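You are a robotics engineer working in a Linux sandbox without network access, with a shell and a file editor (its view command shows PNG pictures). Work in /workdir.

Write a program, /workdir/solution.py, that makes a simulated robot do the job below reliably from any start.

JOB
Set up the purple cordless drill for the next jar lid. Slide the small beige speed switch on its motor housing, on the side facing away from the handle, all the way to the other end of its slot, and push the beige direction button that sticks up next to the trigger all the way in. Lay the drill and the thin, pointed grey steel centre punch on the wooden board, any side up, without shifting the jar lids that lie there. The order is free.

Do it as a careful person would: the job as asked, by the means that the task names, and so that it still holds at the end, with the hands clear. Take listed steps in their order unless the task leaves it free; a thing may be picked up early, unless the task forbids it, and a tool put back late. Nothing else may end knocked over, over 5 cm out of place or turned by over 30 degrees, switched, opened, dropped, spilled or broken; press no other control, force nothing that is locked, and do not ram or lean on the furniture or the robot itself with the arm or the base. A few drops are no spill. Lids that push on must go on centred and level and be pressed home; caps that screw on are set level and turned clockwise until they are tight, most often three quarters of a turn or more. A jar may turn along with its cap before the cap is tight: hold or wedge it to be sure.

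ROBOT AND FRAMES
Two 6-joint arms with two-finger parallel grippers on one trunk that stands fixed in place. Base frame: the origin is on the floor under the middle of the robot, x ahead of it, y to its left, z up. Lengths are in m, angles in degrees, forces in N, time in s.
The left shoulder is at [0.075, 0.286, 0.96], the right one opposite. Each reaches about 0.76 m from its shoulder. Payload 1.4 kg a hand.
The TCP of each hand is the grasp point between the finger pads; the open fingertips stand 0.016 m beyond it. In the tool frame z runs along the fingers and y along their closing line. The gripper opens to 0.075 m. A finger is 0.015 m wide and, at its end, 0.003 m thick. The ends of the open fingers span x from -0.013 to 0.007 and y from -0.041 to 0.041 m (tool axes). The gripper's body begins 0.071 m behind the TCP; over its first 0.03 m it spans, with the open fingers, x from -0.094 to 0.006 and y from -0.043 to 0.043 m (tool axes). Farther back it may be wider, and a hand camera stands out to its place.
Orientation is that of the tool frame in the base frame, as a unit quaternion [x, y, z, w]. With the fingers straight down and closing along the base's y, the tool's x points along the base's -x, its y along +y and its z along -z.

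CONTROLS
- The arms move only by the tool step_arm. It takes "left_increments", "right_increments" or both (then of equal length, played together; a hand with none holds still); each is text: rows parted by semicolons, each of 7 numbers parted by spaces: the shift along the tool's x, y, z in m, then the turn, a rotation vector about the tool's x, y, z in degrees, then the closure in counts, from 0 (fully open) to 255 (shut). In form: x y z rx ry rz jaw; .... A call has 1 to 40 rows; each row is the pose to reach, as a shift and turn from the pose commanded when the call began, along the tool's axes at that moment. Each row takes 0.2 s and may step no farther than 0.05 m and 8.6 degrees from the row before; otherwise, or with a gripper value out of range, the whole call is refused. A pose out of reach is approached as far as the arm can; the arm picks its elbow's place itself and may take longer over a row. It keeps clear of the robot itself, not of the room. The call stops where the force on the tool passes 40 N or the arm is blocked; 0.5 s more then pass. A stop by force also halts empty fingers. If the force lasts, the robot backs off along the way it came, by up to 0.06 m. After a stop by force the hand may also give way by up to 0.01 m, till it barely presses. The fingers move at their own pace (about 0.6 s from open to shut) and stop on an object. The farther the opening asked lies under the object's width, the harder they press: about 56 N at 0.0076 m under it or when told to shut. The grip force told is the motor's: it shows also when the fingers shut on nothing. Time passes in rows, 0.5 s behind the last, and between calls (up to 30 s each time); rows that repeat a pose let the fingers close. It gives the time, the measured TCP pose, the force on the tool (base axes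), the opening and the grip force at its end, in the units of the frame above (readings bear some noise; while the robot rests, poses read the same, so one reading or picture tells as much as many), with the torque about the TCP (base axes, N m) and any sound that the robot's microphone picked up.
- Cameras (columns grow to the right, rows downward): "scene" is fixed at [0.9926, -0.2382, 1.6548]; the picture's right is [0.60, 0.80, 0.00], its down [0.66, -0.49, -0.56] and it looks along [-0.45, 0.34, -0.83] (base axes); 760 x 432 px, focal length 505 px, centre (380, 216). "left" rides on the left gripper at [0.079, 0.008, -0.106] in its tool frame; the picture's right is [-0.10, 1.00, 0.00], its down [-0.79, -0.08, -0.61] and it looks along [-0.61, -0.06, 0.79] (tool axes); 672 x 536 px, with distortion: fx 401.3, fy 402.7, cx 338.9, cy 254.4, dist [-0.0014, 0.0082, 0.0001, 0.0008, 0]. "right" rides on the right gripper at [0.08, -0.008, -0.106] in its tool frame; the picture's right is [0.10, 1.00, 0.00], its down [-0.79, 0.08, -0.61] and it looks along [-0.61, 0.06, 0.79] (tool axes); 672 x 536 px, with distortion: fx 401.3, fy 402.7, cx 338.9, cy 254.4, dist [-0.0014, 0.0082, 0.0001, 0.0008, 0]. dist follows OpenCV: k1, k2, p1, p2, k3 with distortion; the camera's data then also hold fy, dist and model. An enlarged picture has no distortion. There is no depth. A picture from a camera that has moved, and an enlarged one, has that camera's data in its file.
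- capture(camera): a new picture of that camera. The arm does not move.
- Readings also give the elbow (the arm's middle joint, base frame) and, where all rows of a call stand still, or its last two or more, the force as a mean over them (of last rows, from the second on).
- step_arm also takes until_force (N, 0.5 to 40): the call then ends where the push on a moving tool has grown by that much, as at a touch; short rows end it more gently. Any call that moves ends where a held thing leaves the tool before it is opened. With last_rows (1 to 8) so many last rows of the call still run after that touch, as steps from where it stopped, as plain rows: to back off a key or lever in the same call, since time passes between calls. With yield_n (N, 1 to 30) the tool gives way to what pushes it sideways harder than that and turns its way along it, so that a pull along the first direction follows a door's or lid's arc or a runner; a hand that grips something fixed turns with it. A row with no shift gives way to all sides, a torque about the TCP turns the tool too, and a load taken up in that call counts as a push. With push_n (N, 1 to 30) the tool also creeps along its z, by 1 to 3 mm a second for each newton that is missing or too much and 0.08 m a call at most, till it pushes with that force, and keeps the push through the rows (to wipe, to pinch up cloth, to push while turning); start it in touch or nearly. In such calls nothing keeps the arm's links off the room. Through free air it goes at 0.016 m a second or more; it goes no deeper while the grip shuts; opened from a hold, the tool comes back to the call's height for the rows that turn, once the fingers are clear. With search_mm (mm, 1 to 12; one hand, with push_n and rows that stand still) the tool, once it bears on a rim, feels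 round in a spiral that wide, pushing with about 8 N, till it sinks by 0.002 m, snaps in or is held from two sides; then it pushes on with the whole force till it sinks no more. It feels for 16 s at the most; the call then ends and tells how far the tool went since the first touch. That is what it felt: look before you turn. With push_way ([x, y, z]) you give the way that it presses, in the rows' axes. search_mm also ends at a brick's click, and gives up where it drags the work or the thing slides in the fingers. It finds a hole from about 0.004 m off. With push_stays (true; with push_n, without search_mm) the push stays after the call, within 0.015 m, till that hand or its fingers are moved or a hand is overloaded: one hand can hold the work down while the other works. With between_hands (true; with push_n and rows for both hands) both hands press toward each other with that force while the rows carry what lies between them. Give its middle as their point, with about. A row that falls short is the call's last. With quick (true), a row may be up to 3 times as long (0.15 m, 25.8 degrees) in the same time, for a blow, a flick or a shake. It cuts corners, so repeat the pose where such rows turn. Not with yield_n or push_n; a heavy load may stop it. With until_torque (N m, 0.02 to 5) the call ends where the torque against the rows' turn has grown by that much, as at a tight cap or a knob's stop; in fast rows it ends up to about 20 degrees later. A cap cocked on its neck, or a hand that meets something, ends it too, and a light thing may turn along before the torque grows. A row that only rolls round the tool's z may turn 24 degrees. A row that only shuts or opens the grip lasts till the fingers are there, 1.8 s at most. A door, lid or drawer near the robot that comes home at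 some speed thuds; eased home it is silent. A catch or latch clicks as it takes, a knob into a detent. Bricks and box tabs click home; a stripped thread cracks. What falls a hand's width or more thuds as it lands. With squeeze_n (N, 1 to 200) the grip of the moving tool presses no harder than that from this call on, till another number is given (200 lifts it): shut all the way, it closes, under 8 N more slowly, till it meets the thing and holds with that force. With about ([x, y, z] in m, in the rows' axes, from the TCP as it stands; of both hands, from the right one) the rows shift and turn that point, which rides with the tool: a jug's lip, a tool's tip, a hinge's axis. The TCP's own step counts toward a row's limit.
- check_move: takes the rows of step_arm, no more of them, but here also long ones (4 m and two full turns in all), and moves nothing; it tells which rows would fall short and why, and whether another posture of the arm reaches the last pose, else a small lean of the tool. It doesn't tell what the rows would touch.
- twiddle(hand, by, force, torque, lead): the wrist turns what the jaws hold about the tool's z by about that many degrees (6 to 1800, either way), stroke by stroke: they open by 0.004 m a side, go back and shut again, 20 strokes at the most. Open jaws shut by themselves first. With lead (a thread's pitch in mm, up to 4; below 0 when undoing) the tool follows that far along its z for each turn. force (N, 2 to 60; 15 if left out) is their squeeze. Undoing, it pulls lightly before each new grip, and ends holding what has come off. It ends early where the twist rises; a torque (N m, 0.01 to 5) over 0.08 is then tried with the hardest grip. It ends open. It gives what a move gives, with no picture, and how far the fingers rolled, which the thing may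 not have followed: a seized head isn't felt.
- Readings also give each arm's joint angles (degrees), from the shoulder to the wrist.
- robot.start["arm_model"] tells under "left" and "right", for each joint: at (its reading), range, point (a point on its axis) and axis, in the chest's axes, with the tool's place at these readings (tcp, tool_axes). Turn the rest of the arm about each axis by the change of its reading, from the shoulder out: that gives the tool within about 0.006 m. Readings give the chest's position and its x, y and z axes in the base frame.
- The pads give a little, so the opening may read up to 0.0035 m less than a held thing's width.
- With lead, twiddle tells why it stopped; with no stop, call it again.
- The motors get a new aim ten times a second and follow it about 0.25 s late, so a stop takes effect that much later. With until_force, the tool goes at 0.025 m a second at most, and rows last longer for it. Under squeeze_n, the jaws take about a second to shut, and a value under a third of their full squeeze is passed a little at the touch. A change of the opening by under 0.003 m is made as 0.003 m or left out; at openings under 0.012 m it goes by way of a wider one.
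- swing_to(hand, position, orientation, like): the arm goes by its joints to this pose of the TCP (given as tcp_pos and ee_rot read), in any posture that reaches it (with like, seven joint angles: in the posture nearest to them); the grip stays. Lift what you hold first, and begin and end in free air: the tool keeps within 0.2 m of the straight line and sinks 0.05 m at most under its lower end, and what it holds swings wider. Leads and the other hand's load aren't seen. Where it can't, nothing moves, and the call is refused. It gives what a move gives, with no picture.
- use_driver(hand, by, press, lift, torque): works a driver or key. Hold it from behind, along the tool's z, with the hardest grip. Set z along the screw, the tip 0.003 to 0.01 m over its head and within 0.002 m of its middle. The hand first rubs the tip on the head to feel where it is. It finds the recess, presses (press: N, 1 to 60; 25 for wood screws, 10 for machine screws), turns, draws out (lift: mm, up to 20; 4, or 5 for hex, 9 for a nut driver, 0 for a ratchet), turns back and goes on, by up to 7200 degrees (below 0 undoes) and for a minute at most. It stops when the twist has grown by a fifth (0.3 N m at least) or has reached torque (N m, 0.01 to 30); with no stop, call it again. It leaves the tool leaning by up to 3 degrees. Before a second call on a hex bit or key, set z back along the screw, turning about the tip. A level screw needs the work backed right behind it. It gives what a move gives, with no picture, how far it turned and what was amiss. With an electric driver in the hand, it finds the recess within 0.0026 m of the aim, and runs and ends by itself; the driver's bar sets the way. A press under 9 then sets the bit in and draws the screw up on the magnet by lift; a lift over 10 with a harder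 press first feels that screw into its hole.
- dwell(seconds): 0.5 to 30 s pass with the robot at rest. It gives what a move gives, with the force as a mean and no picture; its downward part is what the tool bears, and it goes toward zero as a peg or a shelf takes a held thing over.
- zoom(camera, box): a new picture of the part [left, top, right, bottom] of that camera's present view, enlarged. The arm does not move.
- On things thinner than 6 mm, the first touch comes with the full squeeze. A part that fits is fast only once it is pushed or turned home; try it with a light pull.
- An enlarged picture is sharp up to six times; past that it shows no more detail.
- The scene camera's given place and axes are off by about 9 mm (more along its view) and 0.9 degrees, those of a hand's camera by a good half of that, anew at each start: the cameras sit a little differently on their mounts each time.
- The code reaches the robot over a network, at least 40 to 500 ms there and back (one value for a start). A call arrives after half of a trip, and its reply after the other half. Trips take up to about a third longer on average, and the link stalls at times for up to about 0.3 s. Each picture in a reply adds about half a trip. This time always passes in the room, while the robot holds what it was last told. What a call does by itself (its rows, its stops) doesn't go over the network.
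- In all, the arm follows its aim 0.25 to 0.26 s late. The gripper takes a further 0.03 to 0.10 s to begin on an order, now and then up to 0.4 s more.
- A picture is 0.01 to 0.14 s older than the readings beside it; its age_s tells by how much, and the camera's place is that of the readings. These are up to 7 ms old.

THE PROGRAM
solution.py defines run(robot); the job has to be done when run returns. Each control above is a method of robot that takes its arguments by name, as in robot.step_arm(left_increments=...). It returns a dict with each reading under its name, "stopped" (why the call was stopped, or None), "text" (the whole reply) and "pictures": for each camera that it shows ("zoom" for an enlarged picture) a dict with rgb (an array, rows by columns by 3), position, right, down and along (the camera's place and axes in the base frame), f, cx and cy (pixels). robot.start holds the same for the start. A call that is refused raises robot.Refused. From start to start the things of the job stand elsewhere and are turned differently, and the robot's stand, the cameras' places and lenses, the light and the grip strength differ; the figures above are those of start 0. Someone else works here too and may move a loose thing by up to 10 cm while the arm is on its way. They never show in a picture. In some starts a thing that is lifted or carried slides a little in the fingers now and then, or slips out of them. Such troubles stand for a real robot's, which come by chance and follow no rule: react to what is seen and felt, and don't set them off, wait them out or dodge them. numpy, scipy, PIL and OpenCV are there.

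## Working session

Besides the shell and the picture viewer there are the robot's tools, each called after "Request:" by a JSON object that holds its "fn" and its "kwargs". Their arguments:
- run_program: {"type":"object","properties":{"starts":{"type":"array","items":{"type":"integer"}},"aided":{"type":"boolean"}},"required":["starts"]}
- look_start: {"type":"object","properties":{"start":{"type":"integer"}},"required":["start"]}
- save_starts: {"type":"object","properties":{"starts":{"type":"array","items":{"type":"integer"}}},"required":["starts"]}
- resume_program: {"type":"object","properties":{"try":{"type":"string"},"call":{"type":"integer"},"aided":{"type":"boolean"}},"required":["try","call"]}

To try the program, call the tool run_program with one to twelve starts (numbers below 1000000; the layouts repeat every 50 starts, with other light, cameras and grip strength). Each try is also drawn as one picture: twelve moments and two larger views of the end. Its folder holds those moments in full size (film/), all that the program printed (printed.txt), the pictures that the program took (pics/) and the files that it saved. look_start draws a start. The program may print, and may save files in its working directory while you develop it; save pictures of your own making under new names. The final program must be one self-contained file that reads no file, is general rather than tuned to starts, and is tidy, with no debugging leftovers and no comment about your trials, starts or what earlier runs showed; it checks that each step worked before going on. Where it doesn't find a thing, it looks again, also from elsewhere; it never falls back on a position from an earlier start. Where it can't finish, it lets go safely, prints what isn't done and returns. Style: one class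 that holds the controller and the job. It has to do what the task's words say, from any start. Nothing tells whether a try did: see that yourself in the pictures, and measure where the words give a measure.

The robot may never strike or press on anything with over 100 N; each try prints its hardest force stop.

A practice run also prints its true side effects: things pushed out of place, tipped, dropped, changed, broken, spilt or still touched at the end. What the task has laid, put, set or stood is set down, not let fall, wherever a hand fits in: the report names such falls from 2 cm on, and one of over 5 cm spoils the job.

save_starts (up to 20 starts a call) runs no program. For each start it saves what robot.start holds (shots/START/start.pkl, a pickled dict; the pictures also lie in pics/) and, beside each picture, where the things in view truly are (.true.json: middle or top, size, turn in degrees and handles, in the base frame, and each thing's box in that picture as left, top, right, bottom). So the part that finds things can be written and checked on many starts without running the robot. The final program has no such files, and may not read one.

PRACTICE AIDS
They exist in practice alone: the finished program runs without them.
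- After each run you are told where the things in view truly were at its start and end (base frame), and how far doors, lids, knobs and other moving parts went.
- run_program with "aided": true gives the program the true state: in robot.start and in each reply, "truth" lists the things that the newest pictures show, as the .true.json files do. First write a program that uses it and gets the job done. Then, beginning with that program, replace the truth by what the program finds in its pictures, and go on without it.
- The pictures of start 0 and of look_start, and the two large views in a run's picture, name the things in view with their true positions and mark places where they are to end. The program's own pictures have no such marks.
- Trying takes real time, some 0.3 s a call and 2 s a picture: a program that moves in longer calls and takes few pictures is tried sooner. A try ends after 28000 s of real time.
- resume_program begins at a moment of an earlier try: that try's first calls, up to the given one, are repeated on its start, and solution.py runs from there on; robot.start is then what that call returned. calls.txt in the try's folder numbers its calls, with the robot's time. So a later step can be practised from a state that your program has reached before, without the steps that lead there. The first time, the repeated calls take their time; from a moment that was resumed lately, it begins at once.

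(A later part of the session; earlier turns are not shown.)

```bash
cd /workdir/dev/src; cat g_job.py
```

```text
# ------------------------------------------------------------------------------------------- the job

FREE, LOADED, GENTLE = 0.035, 0.018, 0.008  # the length of a row
NEAR, CLOSE = 0.045, 0.018  # how far back along its fingers a hand takes its closer looks
SHORTFALL = 0.005  # an outstretched hand sags toward its shoulder by about this much more than is read
HOLD_FORCE = 20
PRESS_FORCES = (12, 18, 24, 30)
SLIDE_FORCES = (12, 17, 22, 27, 32)
BUTTON_CORNER = 20  # mm²
MOST_STEPS = 18


def stepped(ways, stride):
    """Rows no longer than stride through the same number of poses for each hand."""
    rows = []
    for starts, ends in zip(ways.swapaxes(0, 1), ways.swapaxes(0, 1)[1:]):
        longest = max(length(spot(ends - starts)).max(), 0.28 * length(spin_of(inverse(starts) @ ends)).max())
        shares = np.linspace(0, 1, int(longest / stride) + 2)[1:]
        rows.append([between(start, end, shares) for start, end in zip(starts, ends)])
    return np.concatenate(rows, 1)


class DrillJob:
    """Controls the robot and does the job: look, plan, do one step, and look again."""

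    def __init__(self, robot):
        self.robot = robot
        self.readings = robot.start
        self.skew = {hand: identity() for hand in HANDS}  # how each wrist is truly turned against its reading
        self.command = {hand: self.read(hand) for hand in HANDS}
        self.trim = {hand: identity() for hand in HANDS}  # how each hand's command lies against its aim
        self.opening = {hand: FULL_OPENING for hand in HANDS}
        self.mount = {}  # how far each hand's camera sits from its given place, in the tool frame
        self.scene_correction = None
        self.scene = SimpleNamespace(board=None, lids=[], poses={}, failures={hand: [] for hand in HANDS},
                                     obstacles=fixed_obstacles())
        self.at_work = {}  # the thing that each hand is near
        self.doubts = []  # poses in which a closer look didn't find the thing
        self.button_in = False
        self.switch_way = -1  # along the drill's x
        self.switch_start = None
        self.switch_over = False

    # ---- moving

    def read(self, hand):
        return make_pose(self.readings[hand + "_tcp_pos"], Rotation.from_quat(self.readings[hand + "_ee_rot"]))

    def tool(self, hand):
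        return self.read(hand) @ self.skew[hand]

    def aim(self, hand):
        return self.command[hand] @ inverse(self.trim[hand])

    def arm(self, hand):
        return arm_balls(hand, self.read(hand), self.opening[hand])

    def settle(self, hand):
        """Count further moves from where friction has left the hand."""
        self.trim[hand] = inverse(self.tool(hand)) @ self.command[hand]

    def renew_command(self, hand):
        """Command a free hand to stay where it is; after a row that fell short its command is only roughly known."""
        with suppress(self.robot.Refused):
            pose = self.read(hand)
            self.readings = self.robot.swing_to(hand=hand, position=list(self.readings[hand + "_tcp_pos"]),
                                                orientation=list(self.readings[hand + "_ee_rot"]),
                                                like=list(self.readings[hand + "_joint angles"]))
            self.command[hand] = pose
        self.settle(hand)

    def play(self, commands):
        """One call with rows of commanded poses; keeps track of where the commands have got to."""
        increments = {}
        for hand, poses in commands.items():
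            steps, closure = inverse(self.command[hand]) @ poses, round(255 * (1 - self.opening[hand] / FULL_OPENING))
            increments[hand + "_increments"] = "; ".join(" ".join(f"{value:.5f}" for value in row) + f" {closure}"
                                                         for row in np.c_[spot(steps), np.degrees(spin_of(steps))])
        self.readings = self.robot.step_arm(**increments)
        if self.readings["stopped"]:
            for hand in HANDS:
                self.command[hand] = self.read(hand)
                self.settle(hand)
            raise RuntimeError(f"a move was stopped: {self.readings['stopped']}")
        short = re.search(r"out of reach.*?row (\d+)", self.readings["text"])
        self.command.update({hand: poses[int(short[1]) - 1 if short else -1] for hand, poses in commands.items()})
        if short:
            raise RuntimeError("an arm couldn't follow its way")

    def move(self, ways, stride):
        """Aim one hand or both through poses."""
        aims = stepped(np.array([[self.aim(hand), *way] for hand, way in ways.items()]), stride)
        rows = stepped(np.array([[self.command[hand], *within_reach(hand, way @ self.trim[hand])]
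                                 for hand, way in zip(ways, aims)]), FREE)
        for first in range(0, rows.shape[1], 40):
            self.play(dict(zip(ways, rows[:, first:first + 40])))

    def sweep(self, hand, way, stride):
        """A long move, over which the friction that the hand stood under is forgotten."""
        self.trim[hand] = inverse(self.skew[hand])
        self.move({hand: way}, stride)

    def set_opening(self, hand, opening):
        if opening != self.opening[hand]:
            self.opening[hand] = opening
            self.play({hand: self.command[hand][None]})

    def reach(self, hand, goal, stride, tolerance):
        """Bring a free hand to a pose. The soft arm stops short, so what is left is commanded again."""
        for count in range(4):
            self.move({hand: [goal]}, stride)
            self.settle(hand)
            missing = length(spot(goal - self.tool(hand)))
            if missing < tolerance + 0.0005 * count or missing > 0.03:
                break
        if missing > tolerance + 0.006:
            raise RuntimeError(f"the {hand} hand stays {1000 * missing:.0f} mm off its aim")

    def travel(self, hand, goal):
        if length(goal - self.tool(hand)).max() > 0.2 or length(spot(goal - self.tool(hand))) > 0.03:
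            self.sweep(hand, plan_travel(self.scene, hand, self.tool(hand), goal, self.opening[hand],
                                         self.arm(OTHER[hand])), FREE)
            self.settle(hand)

    def touch_down(self, hand, depth=0.003):
        """Lower a hand till it, or what it holds, rests on what is under it, and leave it aiming so much deeper."""
        stalled = 0
        for _ in range(50):
            height = self.read(hand)[2, 3]
            if height - self.command[hand][2, 3] > (0.008 if stalled >= 2 else 0.025):
                self.sweep(hand, [shift(z=-depth) @ self.tool(hand)], GENTLE)
                return
            self.move({hand: [shift(z=-0.005) @ self.aim(hand)]}, GENTLE)
            stalled = stalled + 1 if height - self.read(hand)[2, 3] < 0.002 else 0
        raise RuntimeError(f"the {hand} hand finds nothing to rest on")

    # ---- looking

    def view_of(self, camera, picture):
        """A picture with its camera set right and the robot marked as hidden."""
        if camera == "scene":
            view = make_view(picture, identity() if self.scene_correction is None else self.scene_correction)
        else:
            tool = self.tool(camera)
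            view = make_view(picture, tool @ shift(*-self.mount.get(camera, np.zeros(3))) @ inverse(self.read(camera)))
            hide_parts(view, gripper_parts(self.readings[camera + "_width"]), tool, 6 if camera in self.mount else 30)
        for hand in HANDS:
            if camera == "scene" or hand != camera and hand not in self.at_work:
                hide_balls(view, self.arm(hand))
        if camera == "scene" and self.scene_correction is not None:
            hide_parts(view, [PLATFORM, MAST], identity(), 3)
        return view

    def capture(self, camera):
        return self.view_of(camera, self.robot.capture(camera=camera)["pictures"][camera])

    def close_up(self, camera, view, point):
        """A sharp view of what lies round a point."""
        if camera != "scene":
            return view
        size = np.array(view.hidden.shape[::-1])
        half = np.array([0.11, 0.08]) / pixel_size(view, point)
        middle = np.clip(project(view, point), half, size - half)
        box = np.r_[middle - half, middle + half].astype(int).tolist()
        return self.view_of(camera, self.robot.zoom(camera=camera, box=box)["pictures"]["zoom"])

    def park(self, choice):
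        eye = np.array(self.robot.start["pictures"]["scene"]["position"])
        for hand in sorted(HANDS, key=lambda hand: -OUTWARD[hand] * self.tool(hand)[1, 3]):
            poses = parking_poses(hand, eye)
            elsewhere = poses[length(spot(poses - poses[0])) > 0.15]
            self.skew[hand] = identity()
            self.renew_command(hand)
            self.travel(hand, (poses, elsewhere)[choice][0])
            self.set_opening(hand, FULL_OPENING)

    def viewpoints(self):
        """Ever more views of the table: from the fixed camera with the arms out of its way, then from the hands."""
        for choice in (0, 1):
            self.park(choice)
            if self.scene_correction is None:
                self.scene_correction = camera_correction(self.capture("scene"))
            yield "scene", self.capture("scene")
        for hand in HANDS:
            for heading, radius in ((-40, 0.3), (-10, 0.3), (20, 0.3), (-45, 0.45), (-15, 0.45), (15, 0.45)):
                place = shift(*arm_base(hand)[:2], 1.0) @ turn(Z, OUTWARD[hand] * heading) @ shift(x=radius)
                self.travel(hand, place @ pointing(0, 100 * (radius - 0.45)))
                yield hand, self.capture(hand)
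            self.park(0)

    def find_punch(self, camera, view, board):
        """The bar that looks most like the punch. One that lies where the punch should be needs less proof."""
        known = [self.scene.poses["punch"]] if "punch" in self.scene.poses else []

        def credit(guess):
            return sum(np.interp(length(spot(guess - pose)), (0.03, 0.04, 0.15, 0.16), (0.12, 0, 0, -0.1)) for pose in known)

        def doubt(guess):
            return 0.1 * sum(length(spot(guess - pose)) < 0.03 for pose in self.doubts)

        best, best_rank = None, -np.inf
        for guess in sorted(punch_guesses(view, board) + known, key=lambda guess: doubt(guess) - credit(guess))[:12]:
            found = fit_punch(self.close_up(camera, view, spot(guess)), guess, 0.02, (0, 180))
            quality = found.quality + credit(guess)
            if found.seen > 0.5 and quality > 0.5 and quality - doubt(guess) > best_rank:
                centre = resting_place(view, board, spot(found.pose), PUNCH_HALF_HEIGHT)
                best, best_rank = flat(*centre, yaw_of(found.pose)), quality - doubt(guess)
            if best_rank > 0.62:
                break
        covered = [pose for pose in known if not in_sight(view, project(view, apply(pose, PUNCH_THING.balls[:, :3]))).all()]
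        return covered[0] if best is None and covered and camera == "scene" else best

    def survey(self):
        """Find the board, the lids, the drill and the punch, and where the table is free."""
        board = drill = punch = None
        views = []
        for camera, view in self.viewpoints():
            views.append(view)
            board = find_board(view) if board is None else board
            drill = find_drill(view, board) if drill is None else drill
            if drill is not None:
                hide_parts(view, DRILL, drill, 2)
            if board is not None:
                punch = self.find_punch(camera, view, board) if punch is None else punch
            missing = [name for name, pose in (("board", board), ("drill", drill), ("punch", punch)) if pose is None]
            if not missing:
                self.park(0)
                self.scene = make_scene(self.scene, views, board, drill, punch)
                return
        raise RuntimeError("can't find the " + " and the ".join(missing))

    def calibrate(self, hand):
        """Find out how a hand's camera sits, from where it sees its own fingertips."""
        if hand in self.mount:
            return
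        best_quality = 0.5
        for pose in poses_before_bare_table(self.scene, hand):
            self.travel(hand, pose)
            tool = self.tool(hand)
            found = fit_fingertips(make_view(self.robot.capture(camera=hand)["pictures"][hand], identity()), tool)
            if found.quality > best_quality:
                best_quality, self.mount[hand] = found.quality, spot(inverse(tool) @ found.pose)
            if best_quality > 0.75:
                break
        if hand not in self.mount:
            raise RuntimeError(f"can't make out the {hand} fingertips")

    def look_from(self, hand, thing, guess, tool, back):
        """Look at a thing from so far back along the fingers from a tool pose in its frame.

        That the thing lies level tells how the wrist is skewed.
        """
        self.reach(hand, guess @ tool @ shift(z=-back), LOADED, 0.001 + back / 15)
        view = self.capture(hand)
        found = thing.fit(view, guess, 0.036 if back == STANDOFF else 0.012)
        if found.quality < thing.least_quality[back != STANDOFF] or found.seen < 0.25:
            self.doubts.append(guess)
            raise RuntimeError(f"the {thing.name} isn't where it was seen")
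        now = self.tool(hand)
        righting = make_pose(spot(now), Rotation.from_rotvec(np.cross(found.pose[:3, 2], UP))) @ shift(*-spot(now))
        self.skew[hand] = self.skew[hand] @ inverse(now) @ righting @ now
        self.settle(hand)
        return SimpleNamespace(pose=righting @ found.pose, view=view, pose_in_view=found.pose)

    def approach(self, hand, thing, tool, opening):
        """Bring a hand near a tool pose in a thing's frame, guided by its camera; returns the last look."""
        self.calibrate(hand)
        pose = self.scene.poses[thing.name]
        self.at_work[hand] = thing
        self.travel(hand, pose @ tool @ shift(z=-STANDOFF))
        self.set_opening(hand, opening)
        pose = self.look_from(hand, thing, pose, tool, STANDOFF).pose
        return self.look_from(hand, thing, pose, tool, NEAR)

    def board_has_moved(self, carry):
        view = self.capture("scene")
        for pose in hanging_poses(carry.thing, carry.grip, self.tool(carry.hand)):
            hide_parts(view, carry.thing.parts, pose, 6)
        found = fit_board(view, self.scene.board)
        corners = [on_level(view.eye, apply(pose, BOARD[0].corners), BOARD_TOP) for pose in (found.pose, self.scene.board)]
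        return found.seen > 0.25 and (found.quality < 0.4 or length(corners[0] - corners[1]).max() > 0.02)

    # ---- handling

    def holds(self, hand, thing):
        return self.opening[hand] == 0 and thing.held_width[0] < self.readings[hand + "_width"] < thing.held_width[1]

    def take(self, hand, thing, tool):
        """Grip a thing with this tool pose in its frame; returns the thing's pose."""
        pose = self.approach(hand, thing, tool, thing.opening).pose
        self.reach(hand, shift(z=thing.check_lift) @ pose @ tool, GENTLE, 0.002)
        if thing.check_lift:
            self.touch_down(hand, 0.011)
        self.set_opening(hand, 0.0)
        if not self.holds(hand, thing):
            raise RuntimeError(f"the fingers missed the {thing.name}")
        return pose

    def withdraw(self):
        """Set down what the hands hold, and draw them back along their fingers."""
        while self.at_work:
            hand, thing = self.at_work.popitem()
            if self.holds(hand, thing):
                with suppress(RuntimeError):
                    self.touch_down(hand)
                self.set_opening(hand, min(max(thing.release, self.readings[hand + "_width"] + 0.016), FULL_OPENING))
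            with suppress(RuntimeError):
                self.move({hand: [self.tool(hand) @ shift(z=-STANDOFF)]}, LOADED)

    def bear(self, carry, start, end):
        """Lead a gripped thing between two places on its route, counted in legs, with the arm braced against its weight."""
        places = np.linspace(start, end, int(6 * abs(end - start)) + 2)[1:]
        stances = np.array([np.interp(places, np.arange(4), values) for values in carry.route.T]).T
        tools = tool_of(carry.grip, stances)
        loads = carry.load * np.clip(3 * np.minimum(places, 3 - places), 0, 1)
        centres = apply(hanging_poses(carry.thing, carry.grip, tools)[:, 0], carry.thing.mass_centre)
        self.sweep(carry.hand, bent(carry.hand, tools, np.outer(loads, UP), centres), LOADED)
        if not self.holds(carry.hand, carry.thing):
            raise RuntimeError(f"the {carry.thing.name} slipped out of the fingers")
        if length(spot(self.tool(carry.hand) - tools[-1])[:2]) > 0.035:
            raise RuntimeError(f"the {carry.thing.name} didn't get to where it was led")

    def carry(self, carry):
        """Take a thing and bring it down on its goal; if anything gets in the way, back to where it was."""
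        hand, thing, grip, route = carry.hand, carry.thing, carry.grip, carry.route
        tool = tool_on(grip, route[0, 4])
        pose = self.take(hand, thing, tool)
        error = stance_of(grip, pose, route[0, 4]) - route[0]
        error[2:4] = (apply(self.tool(hand), grip.pinch)[2] - route[0, 2], (error[3] + 180) % 360 - 180)
        route[:2] += error
        route[2:, :2] += SHORTFALL * unit(route[3, :2] - arm_base(hand)[:2])
        route[3, 2] += 0.008
        try:
            self.bear(carry, 0, 2)
            if carry.load and self.board_has_moved(carry):
                raise RuntimeError("the board has been moved")
            self.bear(carry, 2, 3)
        except RuntimeError:
            if self.holds(hand, thing):
                places = np.linspace(0, 3, 31)
                pinches = np.array([np.interp(places, np.arange(4), values) for values in route.T[:3]]).T
                self.bear(carry, places[length(pinches - spot(self.tool(hand))).argmin()], 0)
            raise
        self.scene.poses[thing.name] = carry.goal

    def press_button(self):
        """Push the direction button with shut fingers, ever harder till it is seen to be in."""
        plan = plan_press(self.scene, self.scene.poses["drill"])
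        hand, tool = plan.hand, plan.tool
        seen = self.approach(hand, DRILL_THING, tool, 0.0)
        for force in PRESS_FORCES:
            if button_area(seen.view, seen.pose_in_view) < BUTTON_CORNER:
                break
            drill = self.look_from(hand, DRILL_THING, seen.pose, tool, CLOSE).pose
            above, pushed = drill @ tool @ shift(z=-0.005), shift(z=-BUTTON_TRAVEL / 1000) @ drill @ tool
            self.reach(hand, above, GENTLE, 0.001)
            self.move({hand: [pushed, bent(hand, pushed, -force * UP, apply(pushed, FINGERTIP))]}, GENTLE)
            self.move({hand: [pushed, above]}, GENTLE)
            seen = self.look_from(hand, DRILL_THING, drill, tool, NEAR)
        if button_area(seen.view, seen.pose_in_view) >= BUTTON_CORNER:
            raise RuntimeError("the direction button didn't go in")
        self.button_in = True

    def switch_is_over(self, seen, pushes):
        """Whether the speed switch has gone the length of its slot. The more pushes it had, the more a gap is put down to sight."""
        position = switch_position(seen.view, seen.pose_in_view)
        if self.switch_start is None:
            self.switch_start, self.switch_way = position, -1 if position < SWITCH_TRAVEL / 2 else 1
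        return SWITCH_TRAVEL - abs(position - self.switch_start) < 0.2 + 0.45 * pushes

    def slide_switch(self):
        """One hand holds the drill down by its handle; the other pushes the switch, ever harder till it is seen to be over."""
        way = self.switch_way
        plan = plan_slide(self.scene, self.scene.poses["drill"], way)
        hand, holder, tool = plan.hand, OTHER[plan.hand], plan.tool
        self.calibrate(hand)
        self.take(holder, DRILL_THING, tool_on(FROM_BATTERY, plan.hold_tilt))
        gripping = self.aim(holder)
        holding = bent(holder, gripping, -HOLD_FORCE * UP)
        self.move({holder: [holding]}, GENTLE)
        seen = self.approach(hand, DRILL_THING, tool, 0.0)
        self.switch_over = self.switch_is_over(seen, 0)
        for pushes, force in enumerate(SLIDE_FORCES, 1):
            if self.switch_over or self.switch_way != way:
                break
            drill = self.look_from(hand, DRILL_THING, seen.pose, tool, CLOSE).pose
            beside, start, end = drill @ shift([0, 0, 0.016 * way], [0.003, 0, 0]) @ tool
            point, lean = apply(drill, (0.014, 0.09, 0)), -(1 + force / 6) * drill[:3, 1]
            push = way * force * drill[:3, 0] + lean
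            self.reach(hand, beside, GENTLE, 0.001)
            self.move({hand: [bent(hand, start, lean / 2, point), bent(hand, end, push, point)],
                       holder: [holding, bent(holder, holding, -0.5 * push, point)]}, GENTLE)
            self.move({hand: [end, beside], holder: [holding, holding]}, GENTLE)
            seen = self.look_from(hand, DRILL_THING, drill, tool, NEAR)
            self.switch_over = self.switch_is_over(seen, pushes)
        self.move({holder: [gripping]}, GENTLE)
        if not self.switch_over and self.switch_way == way:
            raise RuntimeError("the speed switch didn't go over")

    # ---- deciding

    def left_to_do(self):
        placed = {thing.name: thing.name in self.scene.poses and np.isfinite(goal_risk(self.scene, thing, self.scene.poses[thing.name]))
                  for thing in (DRILL_THING, PUNCH_THING)}
        steps = {"slide the speed switch": self.switch_over, "push the direction button": self.button_in,
                 "lay the drill on the board": placed["drill"], "lay the punch on the board": placed["punch"]}
        return [step for step, done in steps.items() if not done]

    def do_next_step(self):
        """Do what comes next in the scene as it is now; returns False if nothing is left."""
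        scene, work = self.scene, (not self.button_in, 0 if self.switch_over else self.switch_way)
        plan = plan_drill(scene, *work) if goal_risk(scene, PUNCH_THING, scene.poses["punch"]) < 12 else None
        if plan is None or plan.cost > HOPELESS / 2:
            unhindered = plan_drill(without(scene, PUNCH_THING), *work)
            if plan is None or unhindered.cost < plan.cost - 20:
                self.carry(plan_punch(scene, unhindered))
                return True
        if plan.cost >= NO_WAY:
            raise RuntimeError("found no way to handle the drill")
        if plan.first:
            self.carry(plan.first)
        elif not self.button_in:
            self.press_button()
        elif not self.switch_over:
            self.slide_switch()
        elif plan.last:
            self.carry(plan.last)
        else:
            return False
        return True

    def run(self):
        for _ in range(MOST_STEPS):
            try:
                self.survey()
                if not self.do_next_step():
                    break
            except (RuntimeError, self.robot.Refused) as trouble:
                print(f"Trouble: {trouble}.")
                for hand in self.at_work:
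                    self.scene.failures[hand].append(self.tool(hand))
            self.withdraw()
        undone = self.left_to_do()
        print("Not done: " + ", ".join(undone) + "." if undone else "The job is done.")


def run(robot):
    DrillJob(robot).run()
```

```bash
cd /workdir/dev/src; cat c_vision.py d_things.py
```

```text
# ------------------------------------------------------------------------- fitting shapes to pictures

# A tint is (log brightness, purpleness, warmth), against the table top.
TINT_OF_LOG_RGB = np.array([[1 / 3, 1 / 3, 1 / 3], [1, -2, 1], [1, 0, -1]], np.float32)
TINT_WEIGHTS = np.array([1.0, 1.5, 1.2])
TINTS = {"table": (0, 0, 0), "purple": (-1.0, 0.6, -0.3), "black": (-1.5, 0, 0), "grey": (-0.45, 0, 0.1),
         "beige": (-0.2, -0.2, 0.6), "wood": (-0.8, -0.1, 1.0), "steel": (-1.0, 0, 0), "unknown": (np.nan,) * 3}


def solid(tint, points):
    """A convex part of a thing, from its corners in mm."""
    hull = ConvexHull(np.asarray(points, float) / 1000)
    face, corner = np.nonzero(hull.neighbors > np.arange(len(hull.neighbors))[:, None])
    ends = np.c_[hull.simplices[face, (corner + 1) % 3], hull.simplices[face, (corner + 2) % 3]]
    return SimpleNamespace(tint=tint, corners=hull.points[hull.vertices], faces=hull.equations,
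                           planes=np.unique(hull.equations.round(6), axis=0), edges=hull.points[ends],
                           edge_faces=np.c_[face, hull.neighbors[face, corner]])


def moved_parts(pose, parts):
    return [solid(part.tint, 1000 * apply(pose, part.corners)) for part in parts]


def block(x, y, z, rounding=0.0):
    bevels = np.c_[tuple(combinations((0, 1), (0, 1), (0, 1)))][1:]
    signs = 2 * np.c_[tuple(combinations((0, 1), (0, 1), (0, 1)))] - 1
    corners = np.c_[tuple(combinations(x, y, z))]
    return (corners[:, None] + rounding * signs[:, None] * (unit(bevels) - 1)).reshape(-1, 3)


def lathe(profile, y=0.0, sides=24):
    """A body turned about a line along x, from (x, radius) pairs."""
    angles = np.arange(sides) * 2 * np.pi / sides
    return [(x, y + radius * np.cos(a), radius * np.sin(a)) for x, radius in profile for a in angles]


def loft(sections):
    """A body along y, from oval sections (y, rear x, front x, half height)."""
    angles = np.arange(20) * np.pi / 10
    return [((rear + front + (front - rear) * np.cos(a)) / 2, y, half * np.sin(a))
            for y, rear, front, half in sections for a in angles]


def outline(part, eye, step):
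    """Evenly spaced points on a part's outline as seen from eye, and their outward normals."""
    facing = part.faces[:, :3] @ eye + part.faces[:, 3] > 0
    start, end = part.edges[facing[part.edge_faces[:, 0]] != facing[part.edge_faces[:, 1]]].swapaxes(0, 1)
    lengths = length(end - start)
    along = np.arange(step / 2, lengths.sum(), step)
    edge = np.minimum(np.searchsorted(np.cumsum(lengths), along), len(lengths) - 1)
    points = end[edge] + (start - end)[edge] * ((np.cumsum(lengths)[edge] - along) / lengths[edge])[:, None]
    normals = unit(np.cross((end - start)[edge], points - eye))
    return points, normals * np.sign(np.sum(normals * (points - part.corners.mean(0)), 1))[:, None]


def entry(part, eye, points):
    """At which share of the way from eye to each point the ray enters the part; inf if it misses."""
    slopes = (points - eye) @ part.planes[:, :3].T
    shares = -(part.planes[:, :3] @ eye + part.planes[:, 3]) / np.where(np.abs(slopes) < 1e-12, 1e-12, slopes)
    enters = np.where(slopes < 0, shares, -np.inf).max(1)
    return np.where(enters < np.where(slopes >= 0, shares, np.inf).min(1), enters, np.inf)


def contour(view, parts, pose, step, ground):
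    """The visible edges of a thing: points, normals, the change of tint across them, and their part."""
    eye = apply(inverse(pose), view.eye)
    outlines = [outline(part, eye, step) for part in parts]
    points, normals = (np.vstack(side) for side in zip(*outlines))
    owner = np.repeat(np.arange(len(parts)), [len(found) for found, _ in outlines])
    inside = np.array([entry(part, eye, points - 0.0005 * normals) for part in parts])
    outside = np.array([entry(part, eye, points + 0.0005 * normals) for part in parts])
    tints = np.array([TINTS[part.tint] for part in parts])
    beyond = np.where(np.isfinite(outside.min(0))[:, None], tints[outside.argmin(0)], TINTS[ground])
    change = (beyond - tints[owner]) * TINT_WEIGHTS
    keep = (inside.argmin(0) == owner) & np.isfinite(inside.min(0)) & (length(change) > 0.2)
    keep &= (outside.min(0) - 1) * length(points - eye) > -0.004
    return apply(pose, points[keep]), normals[keep] @ pose[:3, :3].T, unit(change[keep]) * TINT_WEIGHTS, owner[keep]


def make_view(picture, correction):
    """A picture with its camera, which is moved by correction from where it is said to be."""
    axes = Rotation.from_matrix(np.array([picture["right"], picture["down"], picture["along"]], float).T)
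    camera = correction @ make_pose(picture["position"], axes)
    return SimpleNamespace(rgb=picture["rgb"], eye=spot(camera), axes=camera[:3, :3], lens=picture.get("dist"),
                           focal=np.array([picture["f"], picture.get("fy", picture["f"])]),
                           centre=np.array([picture["cx"], picture["cy"]]) - 0.5,
                           hidden=np.zeros(picture["rgb"].shape[:2], np.uint8), blurs={})


def project(view, points):
    local = (points - view.eye) @ view.axes
    plane = local[..., :2] / np.maximum(local[..., 2:], 1e-3)
    if view.lens is not None:
        k1, k2, p1, p2, k3 = view.lens
        x, y = plane[..., 0], plane[..., 1]
        r = np.minimum(x * x + y * y, 2)
        radial = 1 + r * (k1 + r * (k2 + r * k3))
        plane = np.stack([x * radial + 2 * p1 * x * y + p2 * (r + 2 * x * x),
                          y * radial + 2 * p2 * x * y + p1 * (r + 2 * y * y)], -1)
    return np.clip(plane * view.focal + view.centre, -2e4, 2e4)


def on_level(eye, points, height):
    """Where the rays from eye through points meet a level plane."""
    return eye + (points - eye) * (height - eye[..., 2:]) / np.minimum((points - eye)[..., 2:], -1e-3)


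def pixel_size(view, point):
    return length(point - view.eye) / view.focal[0]


def hide_parts(view, parts, pose, margin):
    """Mark what a thing covers as hidden, with a margin in pixels."""
    for part in parts:
        hull = cv2.convexHull(project(view, apply(pose, part.corners)).astype(np.int32))
        cv2.fillConvexPoly(view.hidden, hull, 1)
        cv2.polylines(view.hidden, [hull], True, 1, 2 * margin + 1)


def hide_balls(view, balls):
    for ball, pixel in zip(balls, project(view, balls[:, :3])):
        depth = (ball[:3] - view.eye) @ view.axes[:, 2]
        if depth > 0.5 * length(ball[:3] - view.eye):
            radius = (ball[3] + 0.012) * view.focal[0] * length(ball[:3] - view.eye) / depth**2
            cv2.circle(view.hidden, tuple(pixel.astype(int).tolist()), int(radius), 1, -1)


def in_sight(view, pixels):
    column, row = np.moveaxis(np.round(pixels).astype(int), -1, 0)
    height, width = view.hidden.shape
    inside = (column >= 0) & (column < width) & (row >= 0) & (row < height)
    return inside & (view.hidden[np.clip(row, 0, height - 1), np.clip(column, 0, width - 1)] == 0)


def blurred(view, blur):
    blur = max(round(2 * blur) / 2, 0.5)
    if blur not in view.blurs:
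        view.blurs[blur] = cv2.GaussianBlur(view.rgb.astype(np.float32) + 14, (0, 0), blur)
    return view.blurs[blur]


def tints_at(view, pixels, blur):
    return np.log(sample(blurred(view, blur), pixels)) @ TINT_OF_LOG_RGB.T


def sample(image, pixels):
    pixels = pixels.astype(np.float32)
    return cv2.remap(image, pixels[..., 0], pixels[..., 1], cv2.INTER_LINEAR, borderMode=cv2.BORDER_REPLICATE)


def find_edges(view, points, normals, changes, span):
    """How far along its normal the best edge lies from each point, its strength, and what is in sight."""
    pixels = project(view, points)
    across = (project(view, points + 1e-3 * normals) - pixels) * 1e3
    scale = np.median(length(across))
    pitch = max(span / 14, 0.5 / scale)
    count = max(int(span / pitch), 4)
    offsets = np.arange(-count - 1, count + 2) * pitch
    lines = pixels[:, None] + across[:, None] * offsets[:, None]
    colours = sample(blurred(view, 0.8 * pitch * scale), lines)
    level = (cv2.GaussianBlur(colours, (25, 1), 5, borderType=cv2.BORDER_REPLICATE) + colours.mean(1)[:, None]) / 2
    slopes = np.einsum("ijk,ik->ij", (colours[:, 2:] - colours[:, :-2]) / level[:, 1:-1], changes @ TINT_OF_LOG_RGB)
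    offsets = offsets[1:-1]
    best = np.clip((slopes * np.exp(-0.75 * (offsets / (count * pitch))**2)).argmax(1), 1, len(offsets) - 2)
    before, top, after = (slopes[np.arange(len(points)), best + k] for k in (-1, 0, 1))
    peak = (top >= before) & (top >= after) & (top > 0)
    refined = np.where(peak, 0.5 * (before - after) / np.minimum(before - 2 * top + after, -1e-9), 0)
    seen = in_sight(view, lines[:, 0]) & in_sight(view, lines[:, -1])
    return offsets[best] + pitch * refined, np.where(peak & seen, top, 0), seen


def fit(view, parts, pose, spans, play, ground="table", step=0.002):
    """Move a thing till its edges lie on the picture's.

    spans: how far (mm) edges are looked for in each round. play: how far the first guess may be off,
    along x, y, z (m) and about them (rad). The result's quality is the share of the edges in sight
    that were met, and seen is the share that is in sight.
    """
    guess, prior = pose, np.diag(np.asarray(play, float)**-2)
    for span in np.asarray(spans) / 1000:
        points, normals, changes, _ = contour(view, parts, pose, step, ground)
        if len(points) < 10:
            return SimpleNamespace(pose=guess, quality=0.0, seen=0.0)
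        offsets, strengths, seen = find_edges(view, points, normals, changes, span)
        pixel = pixel_size(view, points.mean(0))
        slopes = np.c_[normals, np.cross(points - spot(pose), normals)]
        so_far = np.r_[spot(pose) - spot(guess), spin_of(pose @ inverse(guess))]
        move = np.zeros(6)
        for share in (1.0, 0.6, 0.4, 0.3):
            spread = max(span * share, 0.8 * pixel)
            weights = np.clip(strengths / 0.15, 0, 1) * np.exp(-0.5 * ((offsets - slopes @ move) / spread)**2)
            weighted = slopes.T * weights / (3 * spread)**2
            move = np.linalg.solve(weighted @ slopes + prior, weighted @ offsets - prior @ so_far)
        pose = make_pose(spot(pose) + move[:3], Rotation.from_rotvec(move[3:]) * Rotation.from_matrix(pose[:3, :3]))
    met = (np.abs(offsets - slopes @ move) < max(0.0005, pixel)) & (strengths > 0.05)
    return SimpleNamespace(pose=pose, quality=met.sum() / max(seen.sum(), 1), seen=seen.mean())


def search(view, parts, guesses, shifts, grain, ground="table", step=0.008):
    """Each guess, moved by the shift that gives the most contrast across its edges; the best first."""
    found = []
    for guess in guesses:
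        points, normals, changes, _ = contour(view, parts, guess, step, ground)
        blur = 0.5 * grain / pixel_size(view, points.mean(0))
        pixels = project(view, points + shifts[:, None])
        across = project(view, points + 0.8 * grain * normals) - project(view, points)
        steps = tints_at(view, pixels + across, blur) - tints_at(view, pixels - across, blur)
        seen = in_sight(view, pixels)
        contrast = np.clip(np.einsum("ijk,jk->ij", steps, changes), -0.3, 0.5) * seen
        scores = contrast.sum(1) / np.maximum(seen.sum(1), 0.7 * len(points) + 1)
        found.append((scores.max(), shift(*shifts[scores.argmax()]) @ guess))
    return [pose for _, pose in sorted(found, key=lambda item: -item[0])]


def level_shifts(radius, grain):
    steps = np.arange(-radius, radius + grain / 2, grain)
    return np.c_[tuple(combinations(steps, steps, [0.0]))]


# ------------------------------------------------------------------------------- shapes of the things

TABLE_TOP = 0.76
BOARD_HALF, BOARD_THICKNESS = np.array([0.205, 0.134]), 0.033
BOARD_TOP = TABLE_TOP + BOARD_THICKNESS
LID_RADIUS, LID_HEIGHT = 0.036, 0.016
DRILL_HALF_HEIGHT, PUNCH_HALF_HEIGHT = 0.033, 0.005
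SWITCH_TRAVEL, BUTTON_TRAVEL = 9.0, 8.0  # mm


def switch_parts(slid):
    """The speed switch, slid by so many mm from the front end of its slot."""
    return [solid("beige", block((6.2 - slid, 22.2 - slid), (86.5, 92.1), (-6.4, 6.4), 1)),
            solid("beige", block((12.8 - slid, 15.6 - slid), (88, 95.1), (-8.5, 8.5), 1))]


def button_parts(pushed):
    """The direction button, pushed in by so many mm."""
    return [solid("beige", block((1.1, 11.7), (25.3, 32.4), (8, 25.7 - pushed), 1.5))]


# The drill lies on its side: x runs toward the bit, y from the battery to the motor, z up.
BIT = solid("black", lathe([(114.2, 3.6), (209.5, 3.6)], 60.5, 8))
DRILL_BODY = [
    solid("black", lathe([(-67.1, 19.4), (-62.5, 25.1), (-57.2, 26.9), (-49.5, 28.4)], 60.5)),  # end cap
    solid("purple", lathe([(-49.5, 28.4), (-10.2, 28.2), (33.6, 27.7), (46.7, 24.9)], 60.5)),  # motor housing
    solid("grey", lathe([(46.7, 24.9), (64.7, 24.2), (69.7, 20.9)], 60.5)),  # collar
    solid("black", lathe([(69.7, 17.2), (96.1, 17.2), (100.2, 16.0)], 60.5, 16)),  # chuck
    solid("steel", lathe([(100.2, 16.0), (114.2, 11.5)], 60.5, 16)),  # nose
    BIT,
    solid("black", block((-46.8, 41.3), (48.5, 72.5), (23.1, 32.7), 3)),  # upper pad
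    solid("black", block((-46.8, 41.3), (48.5, 72.5), (-32.7, -23.1), 3)),  # lower pad
    solid("purple", loft([(14.3, -20.9, 13.6, 20), (-20.4, -30.1, 13.2, 21), (-62.3, -43.8, 5.6, 20)])),  # handle
    solid("purple", loft([(14.3, -20.9, 13.6, 20), (40, -22, 24, 21)])),  # neck
    solid("purple", block((-45.1, 9.4), (-91.3, -65.7), (-19.9, 19.9), 2)),  # foot
    solid("black", block((-47.7, 35.8), (-124.5, -91.3), (-32.7, 32.7), 4)),  # battery
    solid("grey", block((-48.2, 36.3), (-124.6, -121.5), (-33, 33), 1.5)),  # sole
    solid("beige", block((19.5, 31.9), (-1.5, 22.1), (-6.9, 6.9), 1.5)),  # trigger
]
DRILL = DRILL_BODY + switch_parts(SWITCH_TRAVEL / 2) + button_parts(BUTTON_TRAVEL / 2)
# The punch's frame lies in the middle of its shank, with x toward the point.
PUNCH = [solid("steel", lathe([(-34, 4.5), (-28, 5.7), (31, 5.7), (34, 5.0)], sides=6)),
         solid("steel", lathe([(34, 4.4), (68, 1.1)], sides=12))]
BOARD = [solid("wood", block((-205, 205), (-134, 134), (-33, 0)))]
PLATFORM = solid("black", block((-80, 161), (-431, 431), (799, 863)))  # carries the arms
MAST = solid("black", [(y, z, x) for x, y, z in lathe([(863, 25.5), (1500, 25.5)], -49, 16)])


def gripper_parts(opening):
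    """The gripper in the tool frame; only its fingertips have a known outline."""
    tip = [(4.6, 0, 15.7), (-6.1, 0, 16), (5.5, 0.8, 16), (5.5, 2.7, 15.5), (-6.1, 2.7, 16),
           (6, 0, -12), (6, 7.15, -12), (-28.4, 0, -12), (-28.4, 7.15, -12)]
    root = np.vstack([block((-29, 7), (-1, 8), (-10, -9)), block((-94, 7), (-1, 26), (-69, -55))])
    fingers = [solid(tint, [(x, side * (y + 500 * opening), z) for x, y, z in corners])
               for tint, corners in (("black", tip), ("unknown", root)) for side in (-1, 1)]
    return fingers + [solid("unknown", block((-94, 12), (-48, 48), (-85, -67)))]
```

```bash
cd /workdir/dev/src; cat e_find.py
```

```text
# ----------------------------------------------------------------------- finding things in a wide view

CELL = 0.004
MAP_ORIGIN = np.array([-0.1, -0.8])
MAP = MAP_ORIGIN + CELL * np.moveaxis(np.indices((300, 400)), 0, -1)


def cells_of(points):
    index = np.round((points[..., :2] - MAP_ORIGIN) / CELL).astype(np.int32)
    return np.clip(index[..., 0], 0, MAP.shape[0] - 1), np.clip(index[..., 1], 0, MAP.shape[1] - 1)


def map_points(height):
    return np.dstack([MAP, np.full(MAP.shape[:2], height)])


def area_under(*bodies):
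    """The cells of the map under convex bodies, each given by its corners."""
    area = np.zeros(MAP.shape[:2], np.uint8)
    for corners in bodies:
        cv2.fillConvexPoly(area, cv2.convexHull(np.stack(cells_of(corners)[::-1], -1)), 1)
    return area > 0


def distance_to(area):
    return CELL * cv2.distanceTransform((~area).astype(np.uint8), cv2.DIST_L2, cv2.DIST_MASK_PRECISE).clip(0, 500)


def top_view(view, height):
    """The tints of the map's cells against the table's own, and which cells are in sight."""
    pixels = project(view, map_points(height))
    tints, seen = tints_at(view, pixels, 0.5), in_sight(view, pixels)
    pale = tints[seen & (np.abs(tints[..., 2]) < 0.35)]
    if len(pale) < 100:
        return tints, np.zeros_like(seen)
    return tints - np.median(pale[pale[:, 0] >= np.percentile(pale[:, 0], 40)], axis=0), seen


def window_mean(image, half_length, half_width, yaw):
    """The mean of a map over a turned rectangle round each cell."""
    count = int(np.hypot(half_length, half_width) / CELL) + 1
    local = (CELL * (np.moveaxis(np.indices((2 * count + 1,) * 2), 0, -1) - count)) @ turn(Z, yaw)[:2, :2]
    kernel = np.clip(([half_length, half_width] - np.abs(local)) / CELL + 0.5, 0, 1).prod(-1)
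    return cv2.filter2D(image.astype(np.float32), -1, kernel / kernel.sum(), borderType=cv2.BORDER_CONSTANT)


def peaks(score, least, apart):
    """The cells where a map of scores has its peaks, the highest first."""
    tops = (score >= ndimage.maximum_filter(score, int(2 * apart / CELL) + 1)) & (score > least)
    cells = []
    for cell in sorted(map(tuple, np.argwhere(tops)), key=lambda cell: -score[cell]):
        if all(length(MAP[cell] - MAP[other]) > apart for other in cells):
            cells.append(cell)
    return cells


def edge_margin(board, points):
    """How far inside the board's outline points lie."""
    return (BOARD_HALF - np.abs((points - spot(board)) @ board[:3, :2])).min(-1)


def resting_place(view, board, point, rise):
    """Where a point seen in a view lies, if it is rise above the board or the table."""
    on_board = on_level(view.eye, point, BOARD_TOP + rise)
    if board is not None and edge_margin(board, on_board) > 0:
        return on_board
    return on_level(view.eye, point, TABLE_TOP + rise)


def ground_of(pose, half_height):
    return "wood" if pose[2, 3] - half_height > TABLE_TOP + BOARD_THICKNESS / 2 else "table"


def camera_correction(view):
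    """How the camera truly stands against its given place, from the robot's platform and mast."""
    said = shift(*view.eye)
    seen = fit(view, moved_parts(inverse(said), [PLATFORM, MAST]), said, (40, 30, 20, 14, 10, 6, 4, 3),
               (0.009, 0.009, 0.009, 0.01, 0.01, 0.01), step=0.01)
    return said @ inverse(seen.pose) if seen.quality > 0.5 else identity()


def fit_board(view, guess):
    return fit(view, BOARD, guess, (25, 18, 12, 8, 6, 4, 3), (0.05, 0.05, 0.008, 0.012, 0.012, 0.3), step=0.005)


def find_board(view):
    """The board's top: a wooden rectangle with something else all round it."""
    tints, seen = top_view(view, BOARD_TOP - 0.01)
    wood = np.clip((tints[..., 2] - 0.3) / 0.15, -1, 1) * seen
    yaws = np.arange(0, 180, 6)
    scores = []
    for yaw in yaws:
        inner, outer = BOARD_HALF + 0.01, BOARD_HALF + 0.04
        rim = window_mean(wood, *outer, yaw) * outer.prod() - window_mean(wood, *inner, yaw) * inner.prod()
        inside, outside = window_mean(wood, *BOARD_HALF, yaw), -rim / (outer.prod() - inner.prod())
        scores.append(np.maximum(inside, 0) * np.maximum(outside, 0))
    for cell in peaks(np.max(scores, 0), 0.1, 0.1)[:3]:
        centre = on_level(view.eye, np.r_[MAP[cell], BOARD_TOP - 0.01], BOARD_TOP)
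        found = fit_board(view, flat(*centre, yaws[np.argmax(scores, 0)[cell]]))
        if found.quality > 0.55 and found.seen > 0.45:
            return flat(*on_level(view.eye, spot(found.pose), BOARD_TOP), yaw_of(found.pose))
    return None


def find_lids(view, board):
    """The middles of the jar lids on the board: white discs in dark bands."""
    height = BOARD_TOP + 0.85 * LID_HEIGHT
    tints, seen = top_view(view, height)
    on_board = (edge_margin(board, on_level(view.eye, map_points(height), BOARD_TOP)) > 0.003) & seen
    if not on_board.any():
        return []
    wood = np.median(tints[on_board], axis=0)
    bare = (tints[..., 2] < 0.4 * wood[2]) & on_board
    banded = window_mean(bare & (tints[..., 0] < -0.45), LID_RADIUS, LID_RADIUS, 0) > 0.03
    white = window_mean((tints[..., 2] < 0.17 * wood[2]) & on_board, 0.025, 0.025, 0) > 0.2
    disc = cv2.getStructuringElement(cv2.MORPH_ELLIPSE, (int(2 * LID_RADIUS / CELL) + 1,) * 2)
    filled = cv2.filter2D(bare.astype(np.float32), -1, disc / disc.sum())
    return [np.r_[MAP[cell], BOARD_TOP] for cell in peaks(filled, 0.45, 1.7 * LID_RADIUS) if white[cell] and banded[cell]]


def find_drill(view, board):
    """The drill, by its outline near something purple."""
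    height = TABLE_TOP + 0.05
    tints, seen = top_view(view, height)
    purple = window_mean(np.clip(tints[..., 1] - 0.6 * np.abs(tints[..., 2] + 0.2) - 0.1, 0, 0.2) * seen, 0.04, 0.04, 0)
    for cell in peaks(purple, 0.01, 0.15)[:3]:
        middle = resting_place(view, board, np.r_[MAP[cell], height], 0.05) - (0.05 - DRILL_HALF_HEIGHT) * UP
        guesses = flat(*middle, np.arange(0, 360, 10)) @ shift(y=-0.03)
        ground = ground_of(guesses[0], DRILL_HALF_HEIGHT)
        starts = search(view, DRILL, guesses, level_shifts(0.08, 0.008), 0.008, ground)[:3]
        found = max((fit(view, DRILL, start, (14, 10, 8, 6, 4, 3, 2), (0.03, 0.03, 0.008, 0.04, 0.04, 0.3), ground, 0.004)
                     for start in starts), key=lambda result: result.quality)
        if found.quality > 0.5 and found.seen > 0.5:
            return flat(*on_level(view.eye, spot(found.pose), middle[2]), yaw_of(found.pose))
    return None


def punch_guesses(view, board):
    """Poses of thin, dark, colourless bars of about the punch's length within reach, the likeliest first."""
    height = TABLE_TOP + PUNCH_HALF_HEIGHT
    tints, seen = top_view(view, height)
    round_about = np.dstack([ndimage.median_filter(tints[::2, ::2, k], 7) for k in range(3)])
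    round_about = cv2.resize(round_about, tints.shape[1::-1])
    darker, cooler = (round_about - tints)[..., 0], (round_about - tints)[..., 2]
    on_wood = np.clip(round_about[..., 2] / 0.5, 0, 1)
    colour = np.abs(tints[..., 1]) + np.abs(tints[..., 2]) * (1 - on_wood)
    bar = np.clip((1 - on_wood) * darker + on_wood * cooler, 0, 0.5) * (colour < 0.45) * seen
    yaws = np.arange(0, 180, 7.5)
    scores = [window_mean(bar, 0.038, 0.005, yaw) - 2 * window_mean(bar, 0.075, 0.03, yaw) for yaw in yaws]
    reachable = np.any([length(MAP - arm_base(hand)[:2]) < 0.72 for hand in HANDS], 0) & (MAP[..., 0] > 0.1)
    return [flat(*resting_place(view, board, np.r_[MAP[cell], height], PUNCH_HALF_HEIGHT), yaws[np.argmax(scores, 0)[cell]])
            for cell in peaks(np.max(scores, 0) * reachable, 0.06, 0.05)]


def punch_likeness(view, pose, ground):
    """How much a pose shows a punch: a plain, dark shank and a sharply edged point, with even ground all round."""
    points, normals, _, _ = contour(view, PUNCH, pose, 0.0015, ground)
    blur = 0.0003 / pixel_size(view, spot(pose))
    lines = project(view, points[:, None] + normals[:, None] * np.arange(-0.0015, 0.0101, 0.0005)[:, None])
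    tints, seen = tints_at(view, lines, blur) * TINT_WEIGHTS, in_sight(view, lines).all(1)
    x, y, _ = apply(inverse(pose), points).T
    stretches = [(side * y > 0) & (np.abs(x - middle) < half)
                 for middle, half in ((0, 0.026), (0.052, 0.012)) for side in (1, -1)] + [x < -0.03, x > 0.064]
    stretches = np.array(stretches) & seen
    if not stretches[:2].any(1).all():
        return 0.0
    around = np.array([np.median(tints[stretch if stretch.any() else stretches[count % 2], -9:].mean(1), 0)
                       for count, stretch in enumerate(stretches)])
    edges = length(tints[:, 2:7] - tints[:, :5]).max(1)
    point = np.mean([min(np.median(edges[stretch]) / 0.3, 1) if stretch.any() else 0.3 for stretch in stretches[2:4]])
    top = np.dstack(np.broadcast_arrays(np.arange(-22, 25, 1.5), np.arange(-3, 3.1, 1.5)[:, None], 4)) / 1000
    shank = tints_at(view, project(view, apply(pose, top)), blur) * TINT_WEIGHTS
    lettering = min(np.abs(np.diff(shank[..., 0], axis=1)).mean() / 0.08, 1)
    toward_ground = unit((np.array(TINTS[ground]) - TINTS["steel"]) * TINT_WEIGHTS)
    contrast = around @ toward_ground - np.percentile(shank @ toward_ground, 30)
    sides = np.clip(contrast[:4] / max(contrast.max(), 0.4), 0, 1).reshape(2, 2).min(1).sum()
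    unevenness = np.sort(length(around - np.median(around, 0)))[-2:].mean() / max(np.median(contrast), 0.5)
    return (sides + point - lettering - min(unevenness, 1)) / 3


def fit_punch(view, guess, radius, turns=(0,)):
    """The punch near a guess that is turned by any of these angles."""
    ground = ground_of(guess, PUNCH_HALF_HEIGHT)
    guesses = guess @ turn(Z, np.arange(-12, 13, 3))
    start = search(view, PUNCH[:1], guesses, level_shifts(radius, 0.002), 0.002, ground, 0.003)[0]
    shank = fit(view, PUNCH[:1], start, (3, 2, 1.5, 1, 1), (0.01, 0.01, 0.002, 0.01, 0.01, 0.2), ground, 0.001)
    along = np.arange(-0.01, 0.011, 0.002)
    ends = [shank.pose @ turn(Z, angle) @ shift(x=along) for angle in turns]
    qualities = np.array([[punch_likeness(view, pose, ground) for pose in poses] for poses in ends]) - 5 * np.abs(along)
    end = qualities.mean(1).argmax()
    return SimpleNamespace(pose=ends[end][qualities[end].argmax()], seen=shank.seen, quality=qualities[end].max())


def bare_table(view):
    """Which cells of the map show the bare table top, and which are in sight."""
    tints, seen = top_view(view, TABLE_TOP)
    brightness, purple, warmth = np.moveaxis(tints, -1, 0)
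    bright = (brightness > -1.0) & (brightness > ndimage.grey_closing(brightness, 13) - 0.45)
    return seen & bright & (np.abs(purple) < 0.15) & (np.abs(warmth) < 0.22), seen


def table_outline(bare):
    """The convex area that the largest patch of bare table spans."""
    labels, count = ndimage.label(ndimage.binary_opening(bare, iterations=4))
    if not count:
        return np.zeros_like(bare)
    return area_under(MAP[labels == 1 + np.bincount(labels.ravel())[1:].argmax()])


# ------------------------------------------------------------------------ measuring in a hand's view


def fit_fingertips(view, tool):
    """Where the open fingertips are seen, against where the hand's camera should see them."""
    parts = gripper_parts(FULL_OPENING)
    across = np.arange(-0.014, 0.0141, 0.001)
    shifts = np.c_[tuple(combinations(across, across, np.arange(-0.02, 0.0201, 0.002)))] @ view.axes.T
    start = search(view, parts, [tool], shifts, 0.0012, step=0.002)[0]
    return fit(view, parts, start, (2, 1.5, 1, 0.7, 0.7), (0.01, 0.01, 0.01, 1e-5, 1e-5, 1e-5), step=0.0007)


def fit_drill_near(view, guess, radius):
    """The drill near a guess. A fit can stick with one end of the outline met, so a poor one is rocked about each end."""
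    ground = ground_of(guess, DRILL_HALF_HEIGHT)

    def best_fit(starts):
        return max((fit(view, DRILL_BODY, start, (6, 5, 4, 3, 2, 1.5, 1, 1), (0.02, 0.02, 0.02, 0.06, 0.06, 0.15), ground)
                    for start in starts), key=lambda result: result.quality)

    rise, yaw = combinations((0, -0.01, 0.01), (0, -6, 6))
    best = best_fit([guess, *search(view, DRILL_BODY, guess @ flat(0, 0, rise, yaw), level_shifts(radius, 0.004), 0.004, ground)[:2]])
    rocking = np.array([end @ turn(axis, angle) @ inverse(end) for end in shift(0, [0.06, -0.1], 0.03)
                        for axis in (X, Y, Z) for angle in (-4, 4)])
    for _ in range(2):
        if best.quality < 0.52:
            best = best_fit([best.pose, *(best.pose @ rocking)])
    return best


def drill_tints(view, drill, points):
    """How bright, and how beige as against purple, rows of points on the drill (in mm) look; nan where they are hidden."""
    pixels = project(view, apply(drill, points / 1000))
    tints = np.where(in_sight(view, pixels)[..., None], tints_at(view, pixels, 1.0), np.nan)
    return tints[..., 0], tints[..., 2] - tints[..., 1]


def button_area(view, drill):
    """How much (mm²) shows of the direction button, which sinks into the housing but for a corner when it is in."""
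    x, y = np.meshgrid(np.arange(-8, 14.1), np.arange(10, 33.1))
    tints = np.array(drill_tints(view, drill, np.dstack([x, y, np.full_like(x, 21.5)])))
    around, middle = (x > -2) & (y > 23), (np.abs(x - 6) < 4) & (y > 26)
    if np.isnan(tints[:, around]).mean() > 0.2:
        raise RuntimeError("can't see the direction button")
    brighter, beiger = tints - np.nanpercentile(tints, 30, (1, 2), keepdims=True)
    patches = ndimage.label((brighter > 0.15) & (beiger > 0.55) & around)[0]
    return np.sum(np.isin(patches, patches[middle]) & (patches > 0))


def switch_position(view, drill):
    """How far (mm) the speed switch is from the front end of its slot."""
    x, z = np.meshgrid(np.arange(-10, 29.6, 0.5), (-3, 0, 3))
    profile = drill_tints(view, drill, np.dstack([x, np.full_like(x, 92.1), z]))[1].mean(0)
    places = np.arange(-3, SWITCH_TRAVEL + 3.1, 0.25)
    on_plate = np.abs(x[0] - (14.2 - places[:, None])) < 8
    hidden = np.isnan(profile).mean() > 0.4
    contrast = [0.0 if hidden else np.nanmean(profile[on]) - np.nanmean(profile[~on]) for on in on_plate]
    if max(contrast) < 0.3:
        raise RuntimeError("can't see the speed switch")
    return places[np.argmax(contrast)]
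```

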